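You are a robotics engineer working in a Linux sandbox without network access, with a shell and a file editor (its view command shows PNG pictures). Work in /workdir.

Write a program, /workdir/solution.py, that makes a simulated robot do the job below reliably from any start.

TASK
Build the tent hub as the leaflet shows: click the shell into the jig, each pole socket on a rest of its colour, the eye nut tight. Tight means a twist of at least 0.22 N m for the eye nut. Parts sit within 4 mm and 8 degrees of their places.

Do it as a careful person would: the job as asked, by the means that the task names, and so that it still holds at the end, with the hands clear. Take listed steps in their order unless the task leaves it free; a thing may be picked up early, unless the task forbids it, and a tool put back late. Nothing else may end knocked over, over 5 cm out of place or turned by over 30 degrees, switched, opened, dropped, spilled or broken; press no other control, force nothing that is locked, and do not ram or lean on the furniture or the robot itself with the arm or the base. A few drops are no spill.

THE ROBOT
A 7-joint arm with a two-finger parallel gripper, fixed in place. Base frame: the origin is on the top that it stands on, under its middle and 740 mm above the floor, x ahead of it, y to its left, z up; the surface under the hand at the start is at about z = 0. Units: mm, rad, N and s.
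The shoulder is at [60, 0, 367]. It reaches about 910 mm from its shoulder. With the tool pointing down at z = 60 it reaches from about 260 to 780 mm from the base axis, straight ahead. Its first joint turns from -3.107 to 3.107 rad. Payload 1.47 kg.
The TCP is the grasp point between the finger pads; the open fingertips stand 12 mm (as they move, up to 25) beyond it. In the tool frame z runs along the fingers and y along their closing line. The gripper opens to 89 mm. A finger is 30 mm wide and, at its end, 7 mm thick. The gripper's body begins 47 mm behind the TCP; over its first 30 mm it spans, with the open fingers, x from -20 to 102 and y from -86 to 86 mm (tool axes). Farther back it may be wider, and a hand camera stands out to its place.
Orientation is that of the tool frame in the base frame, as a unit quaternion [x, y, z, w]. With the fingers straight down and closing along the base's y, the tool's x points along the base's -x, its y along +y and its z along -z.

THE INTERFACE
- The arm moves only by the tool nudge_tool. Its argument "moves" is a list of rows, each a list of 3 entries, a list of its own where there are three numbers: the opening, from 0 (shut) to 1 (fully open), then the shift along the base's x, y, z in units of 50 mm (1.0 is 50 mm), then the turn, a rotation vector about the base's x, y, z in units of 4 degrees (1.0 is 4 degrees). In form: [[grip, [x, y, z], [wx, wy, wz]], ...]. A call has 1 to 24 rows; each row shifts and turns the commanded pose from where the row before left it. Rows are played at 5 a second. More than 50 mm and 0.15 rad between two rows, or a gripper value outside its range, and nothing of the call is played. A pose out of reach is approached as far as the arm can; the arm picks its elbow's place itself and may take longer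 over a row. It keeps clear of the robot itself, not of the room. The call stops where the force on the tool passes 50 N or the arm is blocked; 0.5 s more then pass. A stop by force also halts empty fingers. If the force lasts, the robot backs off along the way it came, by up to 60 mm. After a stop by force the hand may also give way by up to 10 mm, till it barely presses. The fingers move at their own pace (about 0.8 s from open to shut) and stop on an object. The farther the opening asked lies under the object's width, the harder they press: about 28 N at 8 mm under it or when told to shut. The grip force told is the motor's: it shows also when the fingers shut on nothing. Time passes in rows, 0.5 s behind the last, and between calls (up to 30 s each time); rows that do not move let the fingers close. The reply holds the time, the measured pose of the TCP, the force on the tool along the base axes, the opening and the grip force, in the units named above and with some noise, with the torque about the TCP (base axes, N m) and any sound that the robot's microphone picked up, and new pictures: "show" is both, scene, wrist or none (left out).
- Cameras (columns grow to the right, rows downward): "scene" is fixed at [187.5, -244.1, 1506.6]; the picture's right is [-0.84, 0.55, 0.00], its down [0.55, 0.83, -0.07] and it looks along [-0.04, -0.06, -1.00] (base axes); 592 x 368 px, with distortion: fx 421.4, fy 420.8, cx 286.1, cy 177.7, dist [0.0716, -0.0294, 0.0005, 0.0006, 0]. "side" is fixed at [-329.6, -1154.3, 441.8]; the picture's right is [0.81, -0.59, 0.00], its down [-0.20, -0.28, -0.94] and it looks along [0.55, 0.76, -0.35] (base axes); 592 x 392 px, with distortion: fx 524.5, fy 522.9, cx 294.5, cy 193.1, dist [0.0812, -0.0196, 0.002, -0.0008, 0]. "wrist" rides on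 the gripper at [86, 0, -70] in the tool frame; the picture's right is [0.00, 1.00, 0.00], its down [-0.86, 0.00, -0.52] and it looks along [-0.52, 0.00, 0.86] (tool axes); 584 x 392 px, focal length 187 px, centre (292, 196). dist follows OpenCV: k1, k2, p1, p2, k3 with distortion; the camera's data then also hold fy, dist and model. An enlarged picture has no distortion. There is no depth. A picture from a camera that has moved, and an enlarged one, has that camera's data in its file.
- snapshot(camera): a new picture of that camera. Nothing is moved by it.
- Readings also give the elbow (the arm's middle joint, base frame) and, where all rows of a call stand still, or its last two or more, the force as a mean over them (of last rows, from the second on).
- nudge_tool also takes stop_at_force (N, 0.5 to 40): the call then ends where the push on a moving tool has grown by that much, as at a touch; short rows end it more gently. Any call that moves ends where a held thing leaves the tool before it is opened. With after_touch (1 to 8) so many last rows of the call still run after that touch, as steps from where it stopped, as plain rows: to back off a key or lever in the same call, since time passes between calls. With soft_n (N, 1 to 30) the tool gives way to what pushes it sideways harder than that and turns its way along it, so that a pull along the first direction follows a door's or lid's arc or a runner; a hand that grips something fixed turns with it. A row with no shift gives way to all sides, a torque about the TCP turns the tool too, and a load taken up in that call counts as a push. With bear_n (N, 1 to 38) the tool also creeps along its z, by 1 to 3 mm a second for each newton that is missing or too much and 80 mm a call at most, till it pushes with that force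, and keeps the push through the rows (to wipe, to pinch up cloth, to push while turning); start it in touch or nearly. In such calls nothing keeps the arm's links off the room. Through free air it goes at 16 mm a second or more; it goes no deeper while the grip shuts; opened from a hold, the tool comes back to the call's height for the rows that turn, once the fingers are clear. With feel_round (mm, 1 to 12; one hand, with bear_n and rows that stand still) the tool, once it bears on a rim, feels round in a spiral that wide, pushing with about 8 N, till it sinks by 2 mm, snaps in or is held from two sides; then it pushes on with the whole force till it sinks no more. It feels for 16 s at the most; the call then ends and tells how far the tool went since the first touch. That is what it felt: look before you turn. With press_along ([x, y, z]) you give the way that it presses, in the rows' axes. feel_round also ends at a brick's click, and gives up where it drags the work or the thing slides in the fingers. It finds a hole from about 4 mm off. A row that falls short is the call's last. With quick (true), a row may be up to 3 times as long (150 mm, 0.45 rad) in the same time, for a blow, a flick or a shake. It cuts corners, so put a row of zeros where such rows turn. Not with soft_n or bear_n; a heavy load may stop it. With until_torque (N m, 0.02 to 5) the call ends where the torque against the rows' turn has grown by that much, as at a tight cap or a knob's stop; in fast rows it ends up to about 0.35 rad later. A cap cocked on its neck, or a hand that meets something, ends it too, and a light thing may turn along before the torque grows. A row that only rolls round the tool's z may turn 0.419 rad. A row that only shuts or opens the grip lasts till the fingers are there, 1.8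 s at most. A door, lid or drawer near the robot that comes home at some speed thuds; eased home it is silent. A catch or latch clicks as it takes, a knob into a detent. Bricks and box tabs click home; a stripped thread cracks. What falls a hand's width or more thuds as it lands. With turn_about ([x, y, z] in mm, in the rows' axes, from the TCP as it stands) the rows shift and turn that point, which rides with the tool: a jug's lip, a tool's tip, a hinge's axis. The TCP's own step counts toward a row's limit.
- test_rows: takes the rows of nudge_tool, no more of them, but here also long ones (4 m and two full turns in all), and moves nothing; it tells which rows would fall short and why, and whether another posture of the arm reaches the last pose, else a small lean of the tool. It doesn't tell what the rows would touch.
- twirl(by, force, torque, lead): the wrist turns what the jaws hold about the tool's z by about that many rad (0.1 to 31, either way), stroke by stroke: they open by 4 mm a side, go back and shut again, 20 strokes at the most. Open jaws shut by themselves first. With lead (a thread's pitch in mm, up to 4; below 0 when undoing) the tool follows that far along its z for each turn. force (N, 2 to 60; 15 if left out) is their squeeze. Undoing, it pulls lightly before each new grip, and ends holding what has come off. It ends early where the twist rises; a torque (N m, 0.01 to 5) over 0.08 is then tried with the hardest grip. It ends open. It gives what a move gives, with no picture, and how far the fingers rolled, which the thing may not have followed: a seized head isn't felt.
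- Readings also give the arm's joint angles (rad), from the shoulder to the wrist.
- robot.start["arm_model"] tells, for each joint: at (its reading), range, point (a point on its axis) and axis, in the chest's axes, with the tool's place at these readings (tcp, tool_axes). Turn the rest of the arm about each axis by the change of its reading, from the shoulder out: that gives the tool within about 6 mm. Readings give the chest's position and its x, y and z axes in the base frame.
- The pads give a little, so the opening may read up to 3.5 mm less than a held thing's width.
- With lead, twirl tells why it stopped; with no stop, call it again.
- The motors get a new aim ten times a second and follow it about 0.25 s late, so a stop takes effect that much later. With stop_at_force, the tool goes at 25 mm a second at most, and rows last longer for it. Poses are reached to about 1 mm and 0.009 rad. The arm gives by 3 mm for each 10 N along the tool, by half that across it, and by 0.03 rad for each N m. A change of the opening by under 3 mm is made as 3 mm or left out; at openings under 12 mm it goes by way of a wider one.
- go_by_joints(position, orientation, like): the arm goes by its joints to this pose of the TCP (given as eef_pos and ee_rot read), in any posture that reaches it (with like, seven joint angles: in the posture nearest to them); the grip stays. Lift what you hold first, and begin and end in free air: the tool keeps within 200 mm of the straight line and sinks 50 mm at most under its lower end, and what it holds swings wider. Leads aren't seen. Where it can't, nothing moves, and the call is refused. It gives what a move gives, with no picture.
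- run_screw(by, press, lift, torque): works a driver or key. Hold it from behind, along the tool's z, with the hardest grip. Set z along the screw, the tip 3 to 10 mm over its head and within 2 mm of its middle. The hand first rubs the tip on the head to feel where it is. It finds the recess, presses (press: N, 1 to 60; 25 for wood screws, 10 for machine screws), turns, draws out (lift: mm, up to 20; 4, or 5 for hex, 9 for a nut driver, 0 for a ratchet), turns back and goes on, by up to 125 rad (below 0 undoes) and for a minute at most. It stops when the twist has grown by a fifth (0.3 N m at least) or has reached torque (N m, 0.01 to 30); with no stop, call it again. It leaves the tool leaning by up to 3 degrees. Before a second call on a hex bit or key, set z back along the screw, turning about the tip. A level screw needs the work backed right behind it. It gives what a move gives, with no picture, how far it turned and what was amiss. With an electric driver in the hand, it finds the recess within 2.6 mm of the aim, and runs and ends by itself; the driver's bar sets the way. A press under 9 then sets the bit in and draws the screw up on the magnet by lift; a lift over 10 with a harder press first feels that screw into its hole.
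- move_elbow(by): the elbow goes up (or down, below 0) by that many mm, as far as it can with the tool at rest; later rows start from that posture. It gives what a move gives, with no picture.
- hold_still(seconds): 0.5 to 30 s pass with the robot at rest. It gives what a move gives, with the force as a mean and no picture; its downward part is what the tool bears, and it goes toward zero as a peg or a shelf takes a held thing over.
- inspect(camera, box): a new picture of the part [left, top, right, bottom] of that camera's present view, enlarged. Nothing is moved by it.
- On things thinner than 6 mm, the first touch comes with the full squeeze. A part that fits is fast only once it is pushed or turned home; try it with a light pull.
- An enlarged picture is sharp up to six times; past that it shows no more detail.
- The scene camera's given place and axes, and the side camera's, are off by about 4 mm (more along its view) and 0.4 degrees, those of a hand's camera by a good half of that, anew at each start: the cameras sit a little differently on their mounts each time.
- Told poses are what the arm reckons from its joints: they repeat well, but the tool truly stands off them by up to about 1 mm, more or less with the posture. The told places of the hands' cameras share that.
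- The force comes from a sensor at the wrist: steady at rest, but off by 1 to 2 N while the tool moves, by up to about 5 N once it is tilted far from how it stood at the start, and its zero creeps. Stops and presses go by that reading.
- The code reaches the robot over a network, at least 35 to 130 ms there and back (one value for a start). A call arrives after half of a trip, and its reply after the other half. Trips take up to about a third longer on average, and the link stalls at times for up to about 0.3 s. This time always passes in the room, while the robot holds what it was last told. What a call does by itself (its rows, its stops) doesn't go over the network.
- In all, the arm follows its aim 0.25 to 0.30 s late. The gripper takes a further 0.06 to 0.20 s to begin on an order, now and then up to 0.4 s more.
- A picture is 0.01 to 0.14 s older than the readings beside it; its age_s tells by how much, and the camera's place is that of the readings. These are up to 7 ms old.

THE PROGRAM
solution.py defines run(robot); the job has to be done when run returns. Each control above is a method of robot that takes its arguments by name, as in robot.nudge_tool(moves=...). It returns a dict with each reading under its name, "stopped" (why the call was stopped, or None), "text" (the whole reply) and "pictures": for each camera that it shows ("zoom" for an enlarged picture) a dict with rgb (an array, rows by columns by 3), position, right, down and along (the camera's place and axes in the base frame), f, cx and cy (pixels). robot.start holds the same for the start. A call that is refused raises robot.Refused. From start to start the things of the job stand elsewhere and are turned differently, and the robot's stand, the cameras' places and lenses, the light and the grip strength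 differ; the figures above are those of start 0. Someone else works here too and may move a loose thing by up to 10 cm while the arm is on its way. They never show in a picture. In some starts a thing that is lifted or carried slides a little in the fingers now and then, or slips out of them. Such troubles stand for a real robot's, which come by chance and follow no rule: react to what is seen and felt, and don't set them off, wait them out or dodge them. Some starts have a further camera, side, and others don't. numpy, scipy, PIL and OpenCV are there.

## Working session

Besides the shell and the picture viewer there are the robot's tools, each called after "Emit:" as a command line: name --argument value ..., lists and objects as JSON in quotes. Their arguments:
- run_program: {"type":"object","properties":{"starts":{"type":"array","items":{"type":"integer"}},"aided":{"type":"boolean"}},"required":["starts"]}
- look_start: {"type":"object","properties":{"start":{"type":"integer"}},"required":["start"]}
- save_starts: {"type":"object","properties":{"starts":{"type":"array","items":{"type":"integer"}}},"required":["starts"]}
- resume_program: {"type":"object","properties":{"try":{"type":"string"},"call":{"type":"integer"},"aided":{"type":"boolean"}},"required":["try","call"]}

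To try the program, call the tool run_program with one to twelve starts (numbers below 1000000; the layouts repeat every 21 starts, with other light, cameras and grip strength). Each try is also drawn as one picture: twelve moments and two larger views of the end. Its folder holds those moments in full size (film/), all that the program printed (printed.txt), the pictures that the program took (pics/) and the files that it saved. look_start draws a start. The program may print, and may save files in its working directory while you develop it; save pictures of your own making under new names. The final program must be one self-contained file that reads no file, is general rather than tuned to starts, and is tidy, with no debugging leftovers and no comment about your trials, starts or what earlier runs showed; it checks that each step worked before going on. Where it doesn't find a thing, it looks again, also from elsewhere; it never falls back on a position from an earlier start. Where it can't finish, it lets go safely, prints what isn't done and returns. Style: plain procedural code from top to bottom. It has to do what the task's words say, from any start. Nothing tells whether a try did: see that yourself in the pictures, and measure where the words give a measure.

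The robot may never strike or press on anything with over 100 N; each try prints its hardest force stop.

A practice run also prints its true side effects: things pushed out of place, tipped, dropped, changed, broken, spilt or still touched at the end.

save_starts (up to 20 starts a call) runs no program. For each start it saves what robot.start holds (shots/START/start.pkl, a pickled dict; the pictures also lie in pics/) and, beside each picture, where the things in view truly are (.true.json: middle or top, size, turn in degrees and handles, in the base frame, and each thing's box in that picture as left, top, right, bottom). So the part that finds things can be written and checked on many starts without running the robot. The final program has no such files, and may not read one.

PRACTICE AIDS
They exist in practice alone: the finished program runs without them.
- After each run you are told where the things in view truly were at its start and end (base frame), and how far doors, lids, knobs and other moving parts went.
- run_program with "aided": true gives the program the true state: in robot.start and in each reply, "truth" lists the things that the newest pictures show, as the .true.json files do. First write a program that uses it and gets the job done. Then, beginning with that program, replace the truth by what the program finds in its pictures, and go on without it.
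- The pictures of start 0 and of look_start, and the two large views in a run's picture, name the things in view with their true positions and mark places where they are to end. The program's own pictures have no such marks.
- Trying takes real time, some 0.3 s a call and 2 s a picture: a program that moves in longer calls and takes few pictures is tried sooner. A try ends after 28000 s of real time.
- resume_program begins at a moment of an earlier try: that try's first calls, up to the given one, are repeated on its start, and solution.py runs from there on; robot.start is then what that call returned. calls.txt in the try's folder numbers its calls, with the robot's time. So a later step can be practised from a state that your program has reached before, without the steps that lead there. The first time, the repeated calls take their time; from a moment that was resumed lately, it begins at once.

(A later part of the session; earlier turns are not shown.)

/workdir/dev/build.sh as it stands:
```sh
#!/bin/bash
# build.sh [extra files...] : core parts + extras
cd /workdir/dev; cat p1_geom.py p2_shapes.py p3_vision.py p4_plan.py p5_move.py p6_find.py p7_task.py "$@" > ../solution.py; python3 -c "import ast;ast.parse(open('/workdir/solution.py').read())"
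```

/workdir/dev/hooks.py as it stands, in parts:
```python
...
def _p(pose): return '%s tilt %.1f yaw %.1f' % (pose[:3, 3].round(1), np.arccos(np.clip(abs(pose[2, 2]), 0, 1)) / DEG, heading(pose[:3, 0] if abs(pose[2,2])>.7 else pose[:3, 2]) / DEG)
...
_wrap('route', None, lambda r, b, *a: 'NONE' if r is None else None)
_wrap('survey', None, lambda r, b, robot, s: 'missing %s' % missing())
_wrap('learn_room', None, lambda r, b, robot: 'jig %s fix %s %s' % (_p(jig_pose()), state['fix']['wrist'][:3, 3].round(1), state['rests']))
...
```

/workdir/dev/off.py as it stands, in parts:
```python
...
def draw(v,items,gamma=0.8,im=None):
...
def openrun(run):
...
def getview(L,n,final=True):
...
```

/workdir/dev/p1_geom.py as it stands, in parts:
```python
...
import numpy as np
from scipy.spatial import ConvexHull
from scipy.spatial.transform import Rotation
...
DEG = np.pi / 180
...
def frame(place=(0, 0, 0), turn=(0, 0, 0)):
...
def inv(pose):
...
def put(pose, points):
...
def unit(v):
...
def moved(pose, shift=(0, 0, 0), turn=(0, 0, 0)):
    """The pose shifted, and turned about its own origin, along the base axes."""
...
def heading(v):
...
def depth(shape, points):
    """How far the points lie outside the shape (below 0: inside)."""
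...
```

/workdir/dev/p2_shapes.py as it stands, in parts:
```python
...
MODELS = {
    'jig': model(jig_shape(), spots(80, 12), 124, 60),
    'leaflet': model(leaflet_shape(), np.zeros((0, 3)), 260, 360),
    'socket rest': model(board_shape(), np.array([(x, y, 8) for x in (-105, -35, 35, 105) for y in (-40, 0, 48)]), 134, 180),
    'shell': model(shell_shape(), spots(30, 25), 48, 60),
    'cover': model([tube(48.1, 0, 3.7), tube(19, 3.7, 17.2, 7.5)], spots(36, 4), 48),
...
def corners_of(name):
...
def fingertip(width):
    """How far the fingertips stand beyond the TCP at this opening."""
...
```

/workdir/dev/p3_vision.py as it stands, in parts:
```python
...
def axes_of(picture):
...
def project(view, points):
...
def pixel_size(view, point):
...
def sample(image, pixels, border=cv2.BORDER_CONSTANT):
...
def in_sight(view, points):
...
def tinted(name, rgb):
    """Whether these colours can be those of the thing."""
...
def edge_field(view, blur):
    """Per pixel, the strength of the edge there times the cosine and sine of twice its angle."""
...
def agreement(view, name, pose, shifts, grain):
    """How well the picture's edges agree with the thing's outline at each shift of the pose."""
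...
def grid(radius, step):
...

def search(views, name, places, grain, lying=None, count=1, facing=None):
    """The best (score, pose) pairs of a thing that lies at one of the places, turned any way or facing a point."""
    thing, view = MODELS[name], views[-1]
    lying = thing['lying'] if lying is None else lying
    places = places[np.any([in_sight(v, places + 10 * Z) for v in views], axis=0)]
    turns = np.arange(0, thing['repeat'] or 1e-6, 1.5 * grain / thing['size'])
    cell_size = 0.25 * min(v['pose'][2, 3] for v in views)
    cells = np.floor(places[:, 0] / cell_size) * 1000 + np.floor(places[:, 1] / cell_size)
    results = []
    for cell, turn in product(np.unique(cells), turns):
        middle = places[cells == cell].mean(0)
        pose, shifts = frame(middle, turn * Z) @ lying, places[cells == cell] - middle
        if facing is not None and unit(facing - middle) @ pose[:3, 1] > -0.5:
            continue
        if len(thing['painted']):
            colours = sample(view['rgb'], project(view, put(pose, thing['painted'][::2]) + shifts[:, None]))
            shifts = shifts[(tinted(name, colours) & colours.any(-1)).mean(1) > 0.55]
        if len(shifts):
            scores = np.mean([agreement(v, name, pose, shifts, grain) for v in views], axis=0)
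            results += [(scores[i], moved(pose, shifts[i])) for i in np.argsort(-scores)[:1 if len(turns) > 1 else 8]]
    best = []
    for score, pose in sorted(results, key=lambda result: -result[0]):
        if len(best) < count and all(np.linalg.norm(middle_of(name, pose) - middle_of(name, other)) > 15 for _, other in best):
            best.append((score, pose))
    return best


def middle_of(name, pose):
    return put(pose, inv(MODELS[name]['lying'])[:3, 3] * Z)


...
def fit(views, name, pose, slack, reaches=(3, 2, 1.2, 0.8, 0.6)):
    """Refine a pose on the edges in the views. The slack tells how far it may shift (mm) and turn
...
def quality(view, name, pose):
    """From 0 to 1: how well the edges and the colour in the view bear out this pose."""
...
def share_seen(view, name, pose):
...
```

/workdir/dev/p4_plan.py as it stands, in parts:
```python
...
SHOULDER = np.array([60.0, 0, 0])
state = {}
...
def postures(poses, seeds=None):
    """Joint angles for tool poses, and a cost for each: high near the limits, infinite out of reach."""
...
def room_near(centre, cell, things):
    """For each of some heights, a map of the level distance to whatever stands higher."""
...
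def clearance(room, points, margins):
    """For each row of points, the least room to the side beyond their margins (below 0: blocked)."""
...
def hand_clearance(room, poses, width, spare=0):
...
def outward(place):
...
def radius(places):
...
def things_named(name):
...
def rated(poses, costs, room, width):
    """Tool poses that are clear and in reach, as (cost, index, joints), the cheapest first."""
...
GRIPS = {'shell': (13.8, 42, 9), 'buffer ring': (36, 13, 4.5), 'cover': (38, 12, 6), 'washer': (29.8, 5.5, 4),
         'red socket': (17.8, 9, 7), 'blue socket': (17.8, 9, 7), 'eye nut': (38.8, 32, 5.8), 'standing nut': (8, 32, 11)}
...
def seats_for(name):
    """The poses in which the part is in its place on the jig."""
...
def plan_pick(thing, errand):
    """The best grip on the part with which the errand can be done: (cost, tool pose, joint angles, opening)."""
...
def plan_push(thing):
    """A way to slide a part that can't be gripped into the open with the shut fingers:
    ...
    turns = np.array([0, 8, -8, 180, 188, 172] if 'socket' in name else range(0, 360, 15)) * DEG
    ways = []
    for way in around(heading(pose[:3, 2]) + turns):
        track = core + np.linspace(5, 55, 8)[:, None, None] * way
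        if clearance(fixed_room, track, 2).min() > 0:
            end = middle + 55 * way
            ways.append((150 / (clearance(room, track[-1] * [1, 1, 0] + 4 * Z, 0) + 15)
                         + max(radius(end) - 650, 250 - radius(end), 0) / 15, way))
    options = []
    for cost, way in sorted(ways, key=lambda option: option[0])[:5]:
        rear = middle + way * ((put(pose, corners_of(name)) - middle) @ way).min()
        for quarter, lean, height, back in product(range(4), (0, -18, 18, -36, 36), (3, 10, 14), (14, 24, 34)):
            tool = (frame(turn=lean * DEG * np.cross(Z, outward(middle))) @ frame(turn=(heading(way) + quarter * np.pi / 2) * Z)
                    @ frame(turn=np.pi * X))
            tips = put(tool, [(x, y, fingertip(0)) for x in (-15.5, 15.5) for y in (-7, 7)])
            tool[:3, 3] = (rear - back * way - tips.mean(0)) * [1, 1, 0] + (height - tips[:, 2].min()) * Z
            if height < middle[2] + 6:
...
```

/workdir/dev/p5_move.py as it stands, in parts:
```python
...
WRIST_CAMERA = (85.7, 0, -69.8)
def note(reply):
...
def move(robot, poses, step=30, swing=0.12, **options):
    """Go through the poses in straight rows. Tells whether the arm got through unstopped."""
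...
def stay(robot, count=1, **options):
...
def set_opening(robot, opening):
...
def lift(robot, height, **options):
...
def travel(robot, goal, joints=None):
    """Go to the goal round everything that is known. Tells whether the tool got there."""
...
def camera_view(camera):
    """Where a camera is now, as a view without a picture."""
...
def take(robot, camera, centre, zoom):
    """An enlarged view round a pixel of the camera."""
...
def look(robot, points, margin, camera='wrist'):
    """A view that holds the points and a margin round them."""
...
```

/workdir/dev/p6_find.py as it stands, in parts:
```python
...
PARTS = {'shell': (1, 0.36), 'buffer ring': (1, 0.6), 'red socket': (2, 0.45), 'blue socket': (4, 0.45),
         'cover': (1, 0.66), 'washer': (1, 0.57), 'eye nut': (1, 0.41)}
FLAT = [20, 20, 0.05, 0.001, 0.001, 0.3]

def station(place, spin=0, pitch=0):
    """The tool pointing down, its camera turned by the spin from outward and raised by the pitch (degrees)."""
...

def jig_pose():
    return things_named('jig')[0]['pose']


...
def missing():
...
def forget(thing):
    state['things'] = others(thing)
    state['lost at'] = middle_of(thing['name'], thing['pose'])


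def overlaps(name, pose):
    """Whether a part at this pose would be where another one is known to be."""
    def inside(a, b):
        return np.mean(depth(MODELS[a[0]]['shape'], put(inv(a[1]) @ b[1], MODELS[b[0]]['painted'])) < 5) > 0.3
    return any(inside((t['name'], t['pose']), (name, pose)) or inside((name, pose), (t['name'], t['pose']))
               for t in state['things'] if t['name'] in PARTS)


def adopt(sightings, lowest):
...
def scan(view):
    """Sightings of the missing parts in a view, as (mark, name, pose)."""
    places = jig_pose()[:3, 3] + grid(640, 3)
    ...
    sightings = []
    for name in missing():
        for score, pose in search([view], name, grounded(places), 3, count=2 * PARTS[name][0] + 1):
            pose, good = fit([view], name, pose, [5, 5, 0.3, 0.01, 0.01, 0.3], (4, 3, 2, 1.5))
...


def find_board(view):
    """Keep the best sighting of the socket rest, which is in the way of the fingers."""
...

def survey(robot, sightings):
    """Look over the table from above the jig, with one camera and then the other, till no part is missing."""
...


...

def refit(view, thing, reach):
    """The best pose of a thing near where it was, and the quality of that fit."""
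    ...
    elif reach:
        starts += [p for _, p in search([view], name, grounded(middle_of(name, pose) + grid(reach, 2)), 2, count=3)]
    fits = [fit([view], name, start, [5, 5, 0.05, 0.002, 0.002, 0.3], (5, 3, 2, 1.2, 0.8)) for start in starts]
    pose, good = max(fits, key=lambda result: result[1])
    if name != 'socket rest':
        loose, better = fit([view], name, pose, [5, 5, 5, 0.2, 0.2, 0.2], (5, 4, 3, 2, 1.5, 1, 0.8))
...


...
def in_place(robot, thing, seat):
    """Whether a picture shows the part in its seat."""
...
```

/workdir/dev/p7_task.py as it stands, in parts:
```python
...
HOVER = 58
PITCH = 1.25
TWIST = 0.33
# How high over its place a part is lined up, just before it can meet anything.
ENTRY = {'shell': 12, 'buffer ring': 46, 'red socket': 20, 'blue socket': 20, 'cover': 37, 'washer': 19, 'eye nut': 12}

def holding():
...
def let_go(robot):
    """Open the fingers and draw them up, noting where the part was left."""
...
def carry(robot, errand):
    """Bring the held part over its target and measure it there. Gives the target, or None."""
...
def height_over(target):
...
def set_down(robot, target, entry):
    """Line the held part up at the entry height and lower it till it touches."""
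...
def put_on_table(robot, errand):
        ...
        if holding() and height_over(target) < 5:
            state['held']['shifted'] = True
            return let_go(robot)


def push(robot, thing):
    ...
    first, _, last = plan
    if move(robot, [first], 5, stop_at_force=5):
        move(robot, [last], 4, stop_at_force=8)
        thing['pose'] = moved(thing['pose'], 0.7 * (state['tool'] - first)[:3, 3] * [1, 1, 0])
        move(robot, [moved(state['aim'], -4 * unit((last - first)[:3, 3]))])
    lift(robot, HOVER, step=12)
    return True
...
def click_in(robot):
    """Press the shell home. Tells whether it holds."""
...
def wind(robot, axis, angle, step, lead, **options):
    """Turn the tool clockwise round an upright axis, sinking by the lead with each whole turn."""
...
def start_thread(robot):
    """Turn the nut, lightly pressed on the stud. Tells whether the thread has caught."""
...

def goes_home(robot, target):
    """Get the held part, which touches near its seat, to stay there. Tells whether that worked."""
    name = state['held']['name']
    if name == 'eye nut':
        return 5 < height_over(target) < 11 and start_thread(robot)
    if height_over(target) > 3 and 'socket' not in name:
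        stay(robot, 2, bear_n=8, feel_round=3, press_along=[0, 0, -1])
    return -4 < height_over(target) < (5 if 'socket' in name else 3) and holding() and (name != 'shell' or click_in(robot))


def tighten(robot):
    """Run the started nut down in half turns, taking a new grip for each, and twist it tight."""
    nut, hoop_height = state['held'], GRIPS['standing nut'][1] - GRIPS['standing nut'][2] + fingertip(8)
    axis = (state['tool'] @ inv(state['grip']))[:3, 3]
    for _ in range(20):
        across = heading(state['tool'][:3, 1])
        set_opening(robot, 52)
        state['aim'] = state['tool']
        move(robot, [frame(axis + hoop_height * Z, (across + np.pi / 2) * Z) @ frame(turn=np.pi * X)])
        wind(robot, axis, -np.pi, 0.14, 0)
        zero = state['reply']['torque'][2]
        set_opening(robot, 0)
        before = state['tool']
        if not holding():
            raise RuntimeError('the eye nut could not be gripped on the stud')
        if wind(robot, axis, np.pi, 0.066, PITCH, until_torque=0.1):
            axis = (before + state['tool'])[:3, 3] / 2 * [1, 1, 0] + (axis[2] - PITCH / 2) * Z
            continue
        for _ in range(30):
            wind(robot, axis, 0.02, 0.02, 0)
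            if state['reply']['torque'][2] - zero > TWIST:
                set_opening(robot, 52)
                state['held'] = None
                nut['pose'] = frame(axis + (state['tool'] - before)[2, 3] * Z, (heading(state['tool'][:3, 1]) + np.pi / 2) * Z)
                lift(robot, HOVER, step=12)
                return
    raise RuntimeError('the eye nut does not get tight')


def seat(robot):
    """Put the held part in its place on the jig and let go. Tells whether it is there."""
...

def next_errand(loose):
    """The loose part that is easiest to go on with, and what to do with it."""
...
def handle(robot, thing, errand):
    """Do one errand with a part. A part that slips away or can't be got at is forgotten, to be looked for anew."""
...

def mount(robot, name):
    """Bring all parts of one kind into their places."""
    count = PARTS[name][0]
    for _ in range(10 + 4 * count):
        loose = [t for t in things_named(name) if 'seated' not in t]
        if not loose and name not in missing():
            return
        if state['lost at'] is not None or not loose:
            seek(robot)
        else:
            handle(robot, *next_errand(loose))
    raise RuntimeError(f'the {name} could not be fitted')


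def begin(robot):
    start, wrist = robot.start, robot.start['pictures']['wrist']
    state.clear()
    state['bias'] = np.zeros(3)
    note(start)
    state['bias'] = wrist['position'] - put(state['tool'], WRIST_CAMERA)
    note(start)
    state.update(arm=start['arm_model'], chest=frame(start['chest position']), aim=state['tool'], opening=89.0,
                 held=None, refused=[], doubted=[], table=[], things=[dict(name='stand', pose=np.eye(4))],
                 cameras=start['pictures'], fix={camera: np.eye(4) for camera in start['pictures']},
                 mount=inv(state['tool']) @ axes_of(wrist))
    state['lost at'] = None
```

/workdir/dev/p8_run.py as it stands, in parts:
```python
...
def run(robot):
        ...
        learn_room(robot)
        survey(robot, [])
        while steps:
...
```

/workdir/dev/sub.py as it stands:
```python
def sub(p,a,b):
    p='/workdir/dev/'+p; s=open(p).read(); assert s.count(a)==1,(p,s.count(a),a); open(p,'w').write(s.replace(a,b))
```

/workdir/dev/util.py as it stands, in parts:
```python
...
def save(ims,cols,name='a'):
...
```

```bash
cd /workdir/dev; cat off.py; python3 - <<'EOF'
from sub import sub
a=open('p3_vision.py').read()
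i=a.index('def search('); j=a.index('def middle_of')
a=a[:i]+'''def level_attitudes(name, grain):
    """The thing lying on the table at the origin, turned every way."""
    thing = MODELS[name]
    return [frame(turn=turn * Z) @ thing['lying'] for turn in np.arange(0, thing['repeat'] or 1e-6, 1.5 * grain / thing['size'])]


def search(views, name, places, grain, count=1, attitudes=None, facing=None):
    """The best (score, pose) pairs of a thing at one of the places: level or in one of the attitudes,
    and turned any way or facing a point."""
    thing, view = MODELS[name], views[-1]
    attitudes = attitudes or level_attitudes(name, grain)
    places = places[np.any([in_sight(v, places + 10 * Z) for v in views], axis=0)]
    cell_size = 0.25 * min(v['pose'][2, 3] for v in views)
    cells = np.floor(places[:, 0] / cell_size) * 1000 + np.floor(places[:, 1] / cell_size)
    results = []
    for cell, attitude in product(np.unique(cells), attitudes):
        middle = places[cells == cell].mean(0)
        pose, shifts = moved(attitude, middle), places[cells == cell] - middle
        if facing is not None and unit(facing - middle) @ pose[:3, 1] > -0.5:
            continue
        if len(thing['painted']):
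            colours = sample(view['rgb'], project(view, put(pose, thing['painted'][::2]) + shifts[:, None]))
            shifts = shifts[(tinted(name, colours) & colours.any(-1)).mean(1) > 0.55]
        if len(shifts):
            scores = np.mean([agreement(v, name, pose, shifts, grain) for v in views], axis=0)
            results += [(scores[i], moved(pose, shifts[i])) for i in np.argsort(-scores)[:1 if len(attitudes) > 1 else 8]]
    best = []
    for score, pose in sorted(results, key=lambda result: -result[0]):
        if len(best) < count and all(np.linalg.norm(middle_of(name, pose) - middle_of(name, other)) > 15 for _, other in best):
            best.append((score, pose))
    return best


'''+a[j:]
open('p3_vision.py','w').write(a)

a=open('p6_find.py').read()
i=a.index('def survey('); j=a.index('def refit')
a=a[:i]+'''def survey(robot, wanted, spin=0):
    """Look over the table patch by patch, from several places and with both cameras, till the wanted parts are found."""
    table, sightings = things_named('leaflet')[0]['pose'].copy(), []
    table[:3, 3] = jig_pose()[:3, 3]
    patches = put(table, [(x, y, 0) for x in (0, -220, 220, -440, 440) for y in (-140, 100)])
    for along, turn, camera in ((-300, 0, 'wrist'), (0, 0, 'wrist'), (300, 0, 'wrist'), (300, 0, 'scene'),
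                                (-300, 90, 'scene'), (-300, 90, 'wrist'), (300, -90, 'wrist')):
        place = put(table, along * X)
        board_sure = state['surveyed'] or any(t['mark'] > 0.55 for t in things_named('socket rest'))
        if board_sure and not set(wanted) & set(missing()):
            break
        if not travel(robot, vantage(place, 360, spin + turn)):
            continue
        if not board_sure:
            find_board(take(robot, camera, np.zeros(2), 1))
        for patch in patches:
            near = abs(put(inv(table), patch)[0] - along) < 170
            if set(wanted) & set(missing()) and in_sight(camera_view(camera), patch[None])[0] and near == (camera == 'wrist'):
                sightings += scan(look(robot, patch[None], 165, camera))
                adopt(sightings, 0)
    adopt(sightings, -0.1)
    state['surveyed'] = True


def likely_places(views, name, centre):
    """The places round the centre where a part can rest and the views show its colour and some edges."""
    places = np.vstack([centre + grid(150, 3) + height * Z for height in range(0, 84, 4)])
    room = room_near(centre, 1, state['things'])
    places = places[(places[:, 2] < 22) | (clearance(room, places[:, None] - 22 * Z, 0) < MODELS[name]['size'])]
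    for thing in state['things']:
        places = places[depth(MODELS[thing['name']]['shape'], put(inv(thing['pose']), places)) > -1]
    marks = []
    for view in views:
        colour, edges = (cv2.GaussianBlur(np.float32(image), (0, 0), 6 / pixel_size(view, centre))
                         for image in (tinted(name, view['rgb']), np.linalg.norm(edge_field(view, 1), axis=-1)))
        marks.append(map_coordinates(colour * edges, project(view, places).T[::-1], order=1))
    return places[np.argsort(-np.sqrt(marks).mean(0))[:6000]]


def any_attitudes(name):
    """The ways in which a part may have come to rest, with its middle at the origin."""
    leans, spins = RESTING[name]
    middle, step = frame(-middle_of(name, np.eye(4))), 5 / MODELS[name]['size']
    return [frame(turn=turn * Z) @ frame(turn=lean * DEG * Y) @ frame(turn=spin * DEG * Z) @ middle
            for lean in leans for spin in (spins if lean or name != 'eye nut' else range(0, 180, 12))
            for turn in np.linspace(0, 2 * np.pi, int(2 * np.pi * np.sin(lean * DEG) / step) + 1, endpoint=False)]


def locate(views, name, centre):
    """The best sighting of a part that lies anyhow near the centre, as (mark, name, pose)."""
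    sightings = [(-1, name, None)]
    for view in views:
        view['screens'] += [(MODELS[t['name']]['shape'], t['pose']) for t in state['things'] if t['name'] in PARTS]
    for _, pose in search(views, name, likely_places(views, name, centre), 3, 10, any_attitudes(name)):
        pose = fit(views, name, pose, [8, 8, 8, 0.3, 0.3, 0.3], (5, 4, 3, 3, 2, 1.5, 1))[0]
        marks = [quality(view, name, pose) * min(share_seen(view, name, pose) / 0.7, 1) for view in views]
        if put(pose, corners_of(name))[:, 2].min() > -4 and not overlaps(name, pose, 1):
            sightings.append((np.mean(marks) - PARTS[name][1], name, pose))
    return max(sightings, key=lambda sighting: sighting[0])


def seek(robot, name, attempt):
    """Look for a missing part from three sides of the place where it was lost, then over the whole table."""
    place, spin = state['lost at'].get(name), (0, 40, -40)[attempt % 3]
    if place is not None:
        state['opening'], views = 89, []
        for turn in (100, 0, -100):
            if travel(robot, vantage(place, 220, spin + turn)):
                stay(robot)
                views.append(look(robot, place[None], 150))
        mark, _, pose = locate(views, name, place) if len(views) > 1 else (-1, name, None)
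        if mark > -0.1:
            state['things'].append(dict(name=name, pose=pose))
            return
    survey(robot, [name], spin)


'''+a[j:]
open('p6_find.py','w').write(a)
sub('p6_find.py','''def jig_pose():''','''def vantage(place, height, spin):
    """A pose in easy reach, over the place or near it, in which the tool points at the place."""
    spot = SHOULDER + np.clip(radius(place), 320, 600) * outward(place) + height * Z
    lean = np.cross(-Z, unit(place * [1, 1, 0] - spot))
    return moved(station(spot, spin), turn=lean)


def jig_pose():''')
sub('p6_find.py','''FLAT = [''','''# How far a dropped part's axis may lean from upright, and how it may be turned about that axis (degrees).
RESTING = {'shell': ((0, 14, 28), range(0, 60, 8)), 'buffer ring': (range(0, 91, 18), [0]),
           'red socket': (range(54, 127, 12), [0]), 'blue socket': (range(54, 127, 12), [0]),
           'cover': (range(0, 41, 10), [0]), 'washer': (range(0, 91, 18), [0]), 'eye nut': ((0, 68, 86, 104, 122), (65, 90, 115))}
FLAT = [''')
sub('p6_find.py','''    state['lost at'] = middle_of(thing['name'], thing['pose'])''','''    state['lost at'][thing['name']] = middle_of(thing['name'], thing['pose']) * [1, 1, 0]''')
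sub('p6_find.py','def overlaps(name, pose):','def overlaps(name, pose, margin=5):')
sub('p6_find.py',"['painted'])) < 5) > 0.3","['painted'])) < margin) > 0.3")
sub('p6_find.py',"3, count=2 * PARTS[name][0] + 1)","3, 2 * PARTS[name][0] + 1)")
sub('p6_find.py',"2, count=3)]","2, 3)]")
sub('p1_geom.py',"from scipy.spatial import ConvexHull","from scipy.ndimage import map_coordinates\nfrom scipy.spatial import ConvexHull")
EOF
cat > t_loc.py <<'EOF'
import sys,time; sys.path.insert(0,'/workdir/dev')
from off import *
def test(run,ns,name,centre):
    L=openrun(run); views=[getview(L,n) for n in ns]
    state['things']=[dict(t) for t in views[0]['e']['things'] if not t.get('held')]
    t0=time.time(); m,_,p=locate(views,name,np.array([*centre,0.])); 
    print(run,name,'mark %.2f'%m,p is not None and (p[:3,3].round(1),p[:3,2].round(2)),'%.1fs'%(time.time()-t0))
    return [cv2.resize(draw(v,[(name,p)] if p is not None else []),None,fx=.7,fy=.7) for v in views[:3]]
if __name__=='__main__':
    ims=test('026_start3',[48,49,50],'blue socket',(466,48))+test('026_start0',[69,70,71],'eye nut',(40,-539))
    save(ims,3)
EOF
python3 t_loc.py
```

```text
import sys,time,pickle,json,glob; sys.path.insert(0,'/workdir/dev')
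from util import load,loadf,save
from truth import things as true_things, JIG
for f in ('p1_geom','p2_shapes','p3_vision','p4_plan','p5_move','tr'): exec(compile(open(f'/workdir/dev/{f}.py').read(),f,'exec'))
np.set_printoptions(precision=2, suppress=True, linewidth=200)
def draw(v,items,gamma=0.8,im=None):
    im=(255*(v['rgb']/255.)**gamma).astype(np.uint8) if im is None else im
    for name,pose in items:
        P,uv,_=edges_of(v,name,pose,2*pixel_size(v,middle_of(name,pose))); uv=uv[in_sight(v,P)].round().astype(int)
        im[uv[:,1],uv[:,0]]=(0,255,0)
    return im
def openrun(run):
    d=sorted(glob.glob(f'/workdir/runs/{run}*'))[0]
    L=pickle.load(open(glob.glob(d+'/**/log.pkl',recursive=True)[0],'rb'))
    L['files']=sorted(glob.glob(d+'/pics/*zoom*.png'))[-len(L['log']):]; L['start']=int(d.split('start')[-1].split('_')[0]); return L
def getview(L,n,final=True):
    e=L['log'][n]; p=loadf(L['files'][n]); fix=L['state']['fix'][e['camera']] if final else e['fix']
    v=view_of(p,axes_of(p)@fix,[(MODELS[t['name']]['shape'],t['pose']) for t in e['things'] if t['name'] in('stand','leaflet')]+[(hand_shape(e['width'])[1:],e['tool'])])
    v['e']=e; return vTraceback (most recent call last):
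  File "/workdir/dev/t_loc.py", line 10, in <module>
    ims=test('026_start3',[48,49,50],'blue socket',(466,48))+test('026_start0',[69,70,71],'eye nut',(40,-539))
        ~~~~^^^^^^^^^^^^^^^^^^^^^^^^^^^^^^^^^^^^^^^^^^^^^^^^
  File "/workdir/dev/t_loc.py", line 6, in test
    t0=time.time(); m,_,p=locate(views,name,np.array([*centre,0.]));
                          ^^^^^^
NameError: name 'locate' is not defined. Did you mean: 'locals'?
```

```bash
cd /workdir/dev; sed -i "s/'p5_move','tr'/'p5_move','p6_find','tr'/" off.py; python3 t_loc.py
```

```text
026_start3 blue socket mark -0.04 (array([402.1,  53.4,  32.9]), array([ 0.87, -0.36,  0.34])) 8.5s
026_start0 eye nut mark -0.22 (array([  29.8, -534.7,   17.5]), array([ 0.95,  0.3 , -0.03])) 16.0s
```

View /workdir/pics/a.png

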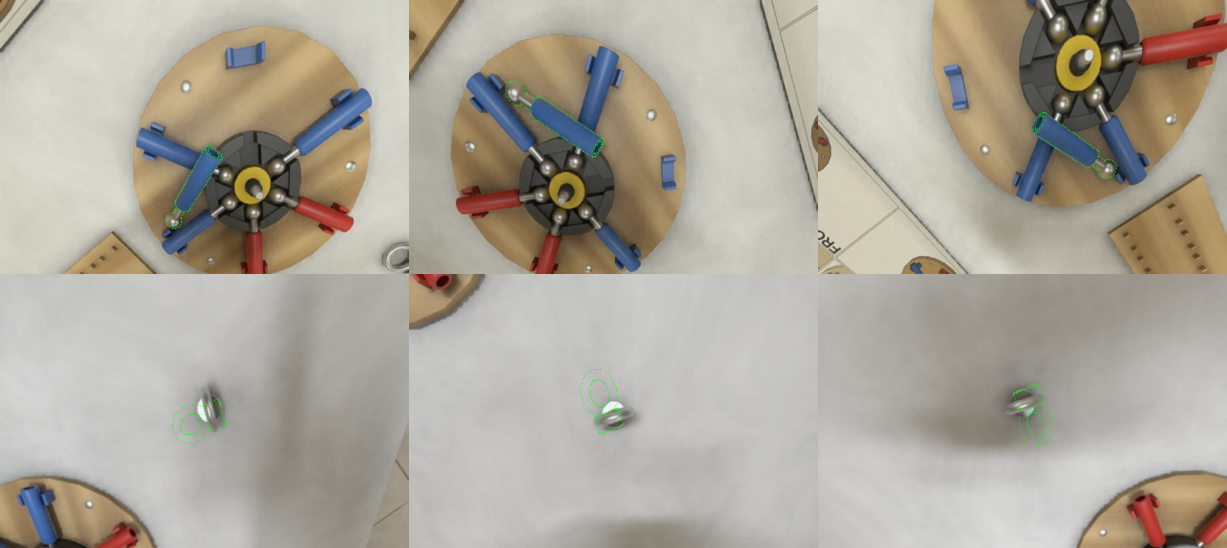

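```bash
cd /workdir/dev; cat > /tmp/t.py <<'EOF'
import sys; sys.path.insert(0,'/workdir/dev')
from off import *
L=openrun('026_start0'); views=[getview(L,n) for n in (69,70,71,68)]
state['things']=[dict(t) for t in views[0]['e']['things'] if not t.get('held')]
p=frame([42.5,-537.5,0],105*DEG*Z)
p,q=fit(views,'eye nut',p,[3,3,.1,.01,.01,.2]); print(p[:3,3],heading(p[:3,0])/DEG,[round(quality(v,'eye nut',p),2) for v in views],[agreement(v,'eye nut',p,np.zeros((1,3)),3) for v in views])
c=np.array([40,-539,0.]); pl=likely_places(views[:3],'eye nut',c); print(np.linalg.norm(pl-middle_of('eye nut',p),axis=1).min(), middle_of('eye nut',p))
for s,q in search(views[:3],'eye nut',pl,3,10,any_attitudes('eye nut')): print(round(s,2),q[:3,3],q[:3,2])
ims=[]
for v in views:
    c=project(v,p[:3,3]+20*Z).astype(int); r=int(40/pixel_size(v,p[:3,3])); ims.append(cv2.resize(draw(v,[('eye nut',p)])[c[1]-r:c[1]+r,c[0]-r:c[0]+r],(300,300)))
save(ims,4)
EOF
python3 /tmp/t.py
```

```text
[  42.03 -538.29   -0.  ] 104.73754862422892 [np.float64(0.41), np.float64(0.36), np.float64(0.38), np.float64(0.42)] [array([0.47]), array([0.39]), array([0.36]), array([0.49])]
7.983145424991222 [  42.01 -538.23   27.88]
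0.4 [  43.   -536.    -27.89] [0. 0. 1.]
0.31 [  12.66 -544.11   14.05] [0.98 0.18 0.07]
0.2 [ 112.35 -431.     18.78] [ 0.85  0.   -0.53]
0.19 [ 124.9  -448.08   18.78] [ 0.83  0.18 -0.53]
0.18 [ 155.72 -478.61   26.78] [ 0.05  0.85 -0.53]
0.17 [ 126.94 -401.43   38.75] [-0.97 -0.09 -0.24]
0.17 [  99.54 -406.07   22.78] [ 0.77 -0.36 -0.53]
0.15 [ 142.83 -478.34   46.78] [-0.14  0.84 -0.53]
0.15 [  32.06 -537.05   18.05] [0.93 0.36 0.07]
0.14 [  45.26 -536.19   18.78] [-0.73  0.44 -0.53]
```

View /workdir/pics/a.png

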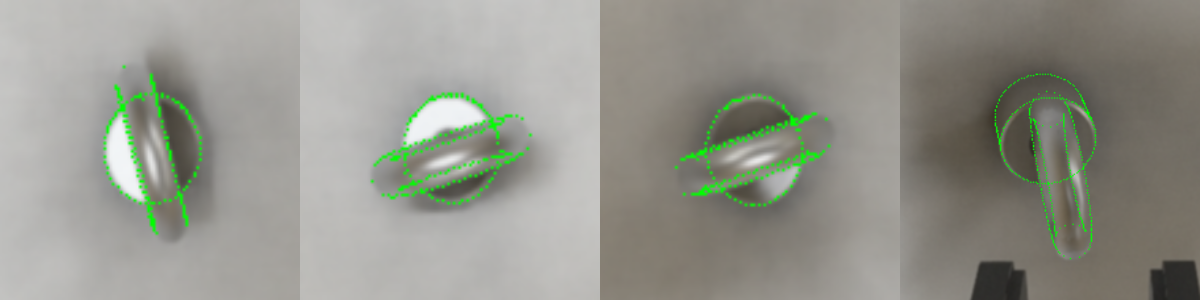

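```bash
cd /workdir/dev; python3 - <<'EOF'
from sub import sub
sub('p6_find.py',"places = places[(places[:, 2] < 22) | (clearance(room, places[:, None] - 22 * Z, 0)","places = places[(places[:, 2] < 30) | (clearance(room, places[:, None] - 25 * Z, 0)")
sub('p3_vision.py','''    thing, view = MODELS[name], views[-1]
    attitudes =''','''    thing, view, corners = MODELS[name], views[-1], corners_of(name)
    attitudes =''')
sub('p3_vision.py','''        if facing is not None and unit(facing - middle) @ pose[:3, 1] > -0.5:
            continue
''','''        shifts = shifts[shifts[:, 2] + put(pose, corners)[:, 2].min() > -4]
        if not len(shifts) or facing is not None and unit(facing - middle) @ pose[:3, 1] > -0.5:
            continue
''')
sub('p6_find.py','''    fits = [fit([view], name, start, [5, 5, 0.05, 0.002, 0.002, 0.3], (5, 3, 2, 1.2, 0.8)) for start in starts]
    pose, good = max(fits, key=lambda result: result[1])
''','''    fits = [fit([view], name, start, [5, 5, 0.05, 0.002, 0.002, 0.3], (5, 3, 2, 1.2, 0.8)) for start in starts]
    pose, good = max(fits, key=lambda result: result[1] + 0.04 * (result is fits[0]))
''')
# task code
a=open('p7_task.py').read()
i=a.index('def goes_home'); j=a.index('def next_errand')
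a=a[:i]+'''def goes_home(robot, target):
    """Get the held part, which touches near its seat, to stay there. Tells whether that worked."""
    name = state['held']['name']
    if name == 'eye nut':
        return 5 < height_over(target) < 11 and start_thread(robot)
    if 'socket' in name:
        return -4 < height_over(target) < 5
    slack = 6.5 if name == 'shell' else 3
    if height_over(target) > slack:
        stay(robot, 2, bear_n=8, feel_round=3, press_along=[0, 0, -1])
        state['aim'] = moved(state['tool'], -GIVE * np.array(state['reply']['contact_force']))
        move(robot, [state['tool']])
    return -4 < height_over(target) < slack and holding() and (name != 'shell' or click_in(robot))


def tighten(robot, axis):
    """Run the started nut down in half turns, taking a new grip for each, and twist it tight.
    The axis is given by the middle of the nut's lower face; gives that point at the end."""
    width, height, below = GRIPS['standing nut']
    for _ in range(20):
        across = heading(state['tool'][:3, 1])
        set_opening(robot, 52)
        state['aim'] = state['tool']
        move(robot, [frame(axis + (height - below + fingertip(width)) * Z, (across + np.pi / 2) * Z) @ frame(turn=np.pi * X)])
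        wind(robot, axis, -np.pi, 0.14, 0)
        zero = state['reply']['torque'][2]
        set_opening(robot, 0)
        before = state['tool']
        if abs(state['width'] - width) > 3:
            raise RuntimeError('the eye nut could not be gripped on the stud')
        if wind(robot, axis, np.pi, 0.066, PITCH, until_torque=0.1):
            axis = (before + state['tool'])[:3, 3] / 2 * [1, 1, 0] + (axis[2] - PITCH / 2) * Z
            continue
        for _ in range(30):
            wind(robot, axis, 0.02, 0.02, 0)
            if state['reply']['torque'][2] - zero > TWIST:
                set_opening(robot, 52)
                lift(robot, HOVER, step=12)
                return axis + (state['tool'] - before)[2, 3] * Z - HOVER * Z
    raise RuntimeError('the eye nut does not get tight')


def seat(robot):
    """Put the held part in its place on the jig and let go."""
    thing, name = state['held'], state['held']['name']
    for _ in range(3):
        target = carry(robot, 'seat')
        if target is None:
            return
        set_down(robot, target, ENTRY[name])
        if holding() and goes_home(robot, target):
            break
        lift(robot, HOVER - height_over(target), step=10)
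    else:
        return
    if name == 'eye nut':
        state['held'] = None
        if abs(tighten(robot, (state['tool'] @ inv(state['grip']))[:3, 3])[2] - target[2, 3]) > 3.5:
            raise RuntimeError('the eye nut has jammed before its seat')
    else:
        let_go(robot)
    state['aim'] = state['tool']
    if name == 'shell':
        jig_pose()[:2, 3] = target[:2, 3] = (target[:2, 3] + thing['pose'][:2, 3]) / 2
    if name == 'buffer ring':
        target = seats_for(name)[0]
    if name in ('shell', 'eye nut') or in_place(robot, thing, target):
        thing.update(pose=target, seated=True)


'''+a[j:]
i=a.index('def mount')
a=a[:i]+'''def mount(robot, name):
    """Bring all parts of one kind into their places."""
    fruitless = 0
    for _ in range(12 + 4 * PARTS[name][0]):
        loose = [t for t in things_named(name) if 'seated' not in t]
        if name in missing() and not (fruitless and loose):
            seek(robot, name, fruitless)
            fruitless = fruitless + 1 if name in missing() else 0
            if fruitless == 3:
                raise RuntimeError(f'the {name} was not found')
        elif loose:
            handle(robot, *next_errand(loose))
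        else:
            return
    raise RuntimeError(f'the {name} could not be fitted')


def begin(robot):
    start, wrist = robot.start, robot.start['pictures']['wrist']
    state.clear()
    state['bias'] = np.zeros(3)
    note(start)
    state['bias'] = wrist['position'] - put(state['tool'], WRIST_CAMERA)
    note(start)
    state.update(arm=start['arm_model'], chest=frame(start['chest position']), aim=state['tool'], opening=89.0,
                 held=None, refused=[], doubted=[], lost={}, table=[], things=[dict(name='stand', pose=np.eye(4))],
                 cameras=start['pictures'], fix={camera: np.eye(4) for camera in start['pictures']},
                 mount=inv(state['tool']) @ axes_of(wrist), surveyed=False)
'''
a=a.replace("TWIST = 0.33\n","TWIST = 0.33\nGIVE = 0.4\n")
open('p7_task.py','w').write(a)
a=open('p6_find.py').read().replace("state['lost at']","state['lost']"); open('p6_find.py','w').write(a)
sub('p7_task.py','''            state['held']['shifted'] = True
            return let_go(robot)
''','''            thing = state['held']
            let_go(robot)
            axis = thing['pose'][:3, 2]
            if errand == 'stand':
                thing['pose'] = moved(thing['pose'], -thing['pose'][2, 3] * Z, np.cross(axis, Z))
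            thing['shifted'] = True
            return
''')
sub('p7_task.py','''    if move(robot, [first], 5, stop_at_force=5):
        move(robot, [last], 4, stop_at_force=8)
        thing['pose'] = moved(thing['pose'], 0.7 * (state['tool'] - first)[:3, 3] * [1, 1, 0])
        move(robot, [moved(state['aim'], -4 * unit((last - first)[:3, 3]))])
''','''    way = (last - first)[:3, 3]
    if not move(robot, [first], 3, stop_at_force=4):
        lift(robot, -1.3)
    move(robot, [moved(state['aim'], way)], 4, stop_at_force=8)
    thing['pose'] = moved(thing['pose'], 0.7 * (state['tool'] - first)[:3, 3] * [1, 1, 0])
    move(robot, [moved(state['aim'], 3 * (Z - unit(way)))])
''')
a=open('p4_plan.py').read()
i=a.index("    options = []\n    for cost, way in sorted(ways")
a=a[:i]+'''    corners = put(pose, corners_of(name))
    behind = [(height, back) for height in corners[:, 2].min() + np.array([3, 10, 14]) for back in (14, 24, 34) if height < middle[2] + 9]
    on_top = [(corners[:, 2].max() - 3, -ahead - MODELS[name]['size']) for ahead in (0, 5, 10)]
    for touches, obstacles in ((behind, full_room), (on_top, room)):
        options = []
        for (cost, way), quarter, lean, (height, back) in product(sorted(ways, key=lambda option: option[0])[:5], range(4),
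                                                                  (0, -18, 18, -36, 36), touches):
            rear = middle + way * ((corners - middle) @ way).min()
            tool = (frame(turn=lean * DEG * np.cross(Z, outward(middle))) @ frame(turn=(heading(way) + quarter * np.pi / 2) * Z)
                    @ frame(turn=np.pi * X))
            tips = put(tool, [(x, y, fingertip(0)) for x in (-15.5, 15.5) for y in (-7, 7)])
            tool[:3, 3] = (rear - back * way - tips.mean(0)) * [1, 1, 0] + (height - tips[:, 2].min()) * Z
            options.append((tool, moved(tool, (max(back, 0) + 45) * way),
                            cost + abs(lean) / 15 + height / 10 + abs(back) / 20 - quarter % 2 / 2))
        if not options:
            continue
        firsts, lasts, costs = map(np.array, zip(*options))
        for share in (0.33, 0.67, 1):
            costs[hand_clearance(fixed_room, firsts + share * (lasts - firsts), 0) < 0] = np.inf
        for _, i, joints in rated(firsts, costs, obstacles, 0):
            if np.isfinite(postures(lasts[i:i + 1], joints)[1][0]):
                return firsts[i], joints, lasts[i]
    return None
'''
open('p4_plan.py','w').write(a)
sub('p8_run.py',"survey(robot, [])","survey(robot, steps)")
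sub('hooks.py',"lambda r, b, robot, s: 'missing %s' % missing())","lambda r, b, *a: 'missing %s' % missing())\n_wrap('locate', None, lambda r, b, views, name, c: '%s mark %.2f %s' % (name, r[0], r[2] is not None and _p(r[2])))")
EOF
cat >> t_loc.py <<'EOF'
    L=openrun('026_start3'); state.update(L['state']); state['things']=[dict(t) for t in L['log'][48]['things'] if not t.get('held')]; state['held']=None
    for t in state['things']:
        if not t['seated']: del t['seated']
    views=[getview(L,n) for n in (48,49,50)]; t=dict(name='blue socket',pose=locate(views,'blue socket',np.array([466,48,0.]))[2]); state['things'].append(t)
    for e in ('seat','shift'):
        c,p,j,o=plan_pick(t,e); print(e,c,p is not None and (p[:3,3],p[:3,2],(inv(t['pose'])@p)[:3,3]),o)
    print(plan_push(t))
EOF
python3 t_loc.py
```

```text
026_start3 blue socket mark -0.14 (array([432.5,  40.7,  41.5]), array([-0.9 ,  0.38, -0.21])) 7.1s
026_start0 eye nut mark -0.02 (array([  41.7, -537.8,   -3.8]), array([ 0.01, -0.01,  1.  ])) 11.3s
seat 8.032937553573948 (array([434.95,  41.77,  64.72]), array([-0.25,  0.02, -0.97]), array([-22.34,  -2.11,  -6.72])) 29.8
shift 7.477028402820986 (array([434.56,  42.02,  65.6 ]), array([-0.36,  0.07, -0.93]), array([-23.29,  -2.2 ,  -6.46])) 29.8
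(array([[  0.48,   0.82,  -0.31, 501.94],
       [  0.86,  -0.51,  -0.03,   4.86],
       [ -0.19,  -0.25,  -0.95,  64.44],
       [  0.  ,   0.  ,   0.  ,   1.  ]]), array([ 0.04,  0.59, -0.02,  2.02, -0.02,  0.84, -1.  ]), array([[  0.48,   0.82,  -0.31, 442.56],
       [  0.86,  -0.51,  -0.03,  40.01],
       [ -0.19,  -0.25,  -0.95,  64.44],
       [  0.  ,   0.  ,   0.  ,   1.  ]]))
```

```bash
cd /workdir/dev; cat > /tmp/t.py <<'EOF'
import sys; sys.path.insert(0,'/workdir/dev')
from off import *
L=openrun('026_start3'); views=[getview(L,n) for n in (48,49,50)]; name='blue socket'
state['things']=[dict(t) for t in views[0]['e']['things'] if not t.get('held')]
c=np.array([466,48,0.]); pl=likely_places(views[:3],name,c); print(np.sort(np.linalg.norm(pl-[402,53.4,33],axis=1))[:3])
for s,q in search(views[:3],name,pl,3,10,any_attitudes(name)):
    p=fit(views, name, q, [8, 8, 8, 0.3, 0.3, 0.3], (5, 4, 3, 3, 2, 1.5, 1))[0]
    print(round(s,2),q[:3,3],q[:3,2],overlaps(name,q,1),p[:3,3],np.array([quality(v,name,p) for v in views]))
EOF
python3 /tmp/t.py
```

```text
[5.47 5.58 5.64]
0.58 [373.  39.  36.] [-0.54  0.74  0.41] False [368.6   38.52  23.87] [0.51 0.4  0.37]
0.51 [364.  39.  12.] [-0.69  0.72  0.  ] False [368.39  38.47  23.22] [0.51 0.4  0.36]
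0.5 [436.  57.  40.] [0.22 0.95 0.21] False [434.38  58.67  23.84] [0.45 0.37 0.27]
0.48 [433.  60.  16.] [0.25 0.97 0.  ] True [434.14  59.27  21.25] [0.44 0.4  0.24]
0.44 [442.  96.  16.] [-0.27 -0.94 -0.21] False [442.68  91.63  23.58] [0.36 0.34 0.35]
0.44 [376.  42.  52.] [ 0.73 -0.65  0.21] False [371.96  39.23  35.  ] [0.38 0.25 0.34]
0.42 [355.  54.  36.] [ 0.71 -0.39  0.59] False [352.95  53.97  24.55] [0.34 0.27 0.31]
0.41 [430.  39.  20.] [-0.92  0.39  0.  ] False [430.31  40.69  28.97] [0.3  0.34 0.27]
0.41 [340.  57.  24.] [ 0.72 -0.56 -0.41] True [341.06  58.03  25.19] [0.18 0.2  0.2 ]
0.39 [439.  60.  56.] [-0.18 -0.9   0.41] False [438.15  60.16  48.48] [0.32 0.19 0.27]
```

```bash
cd /workdir/dev; python3 - <<'EOF'
from sub import sub
sub('p6_find.py','''        view['screens'] += [(MODELS[t['name']]['shape'], t['pose']) for t in state['things'] if t['name'] in PARTS]
''','''        view['screens'] += [(MODELS[t['name']]['shape'], t['pose']) for t in state['things'] if t['name'] in PARTS]
        for twin in things_named(name):
            pixels = project(view, put(twin['pose'], corners_of(name))).round().clip(-9999, 9999)
            cv2.fillConvexPoly(view['rgb'], cv2.convexHull(np.int32(pixels)), 0)
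''')
sub('p6_find.py','''        if put(pose, corners_of(name))[:, 2].min() > -4 and not overlaps(name, pose, 1):
            sightings.append((np.mean(marks) - PARTS[name][1], name, pose))
''','''        sunk = max(-put(pose, corners_of(name))[:, 2].min(), 0)
        if sunk < 6 and not overlaps(name, pose, 1):
            sightings.append((np.mean(marks) - PARTS[name][1], name, moved(pose, sunk * Z)))
''')
EOF
python3 t_loc.py
```

```text
026_start3 blue socket mark -0.04 (array([402.1,  53.4,  32.9]), array([ 0.87, -0.36,  0.34])) 4.4s
026_start0 eye nut mark -0.02 (array([  41.7, -537.8,    0.2]), array([ 0.01, -0.01,  1.  ])) 11.8s
seat 13.372091371978055 (array([397.74,  59.72,  55.57]), array([-0.49,  0.08, -0.87]), array([-23.39,   4.56,   1.63])) 24.3
shift 6.9938197600065 (array([427.72,  42.79,  65.78]), array([ 0.22, -0.09, -0.97]), array([-21.47,   0.39,  37.23])) 29.8
(array([[  0.51,   0.86,   0.  , 401.92],
       [  0.86,  -0.51,  -0.  ,  53.53],
       [  0.  ,   0.  ,  -1.  ,  79.31],
       [  0.  ,   0.  ,   0.  ,   1.  ]]), array([ 0.16,  0.22, -0.  ,  2.69, -0.  ,  0.23, -0.88]), array([[  0.51,   0.86,   0.  , 363.17],
       [  0.86,  -0.51,  -0.  ,  76.41],
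       [  0.  ,   0.  ,  -1.  ,  79.31],
       [  0.  ,   0.  ,   0.  ,   1.  ]]))
```

```bash
cd /workdir/dev; ./build.sh p8_run.py hooks.py; python3 -m pyflakes ../solution.py 2>/dev/null | head
cat > sum.sh <<'EOF'
#!/bin/bash
# sum.sh RUNPREFIX : only the unusual lines of each trace
for d in /workdir/runs/$1*; do echo "== $(basename $d) pictures $(grep -c ' picture ' $d/trace.txt)"
grep -E 'missing|locate|pick .* False|route NONE|REFUSED|left the|pop|crack|thud|plan_push|in_place .* False|examine_held .* False|pick .* shift|feel_round|blocked|short' $d/trace.txt | sed -E "s/\{'bear_n.*\)\}/FEEL/; s/the held thing left the tool.*/DROP/; s/ \([0-9]\.[0-9]s\)//" | uniq | cut -c1-${W:-150} | head -${N:-25}; done
EOF
chmod +x sum.sh
```

```text
(no output)
```

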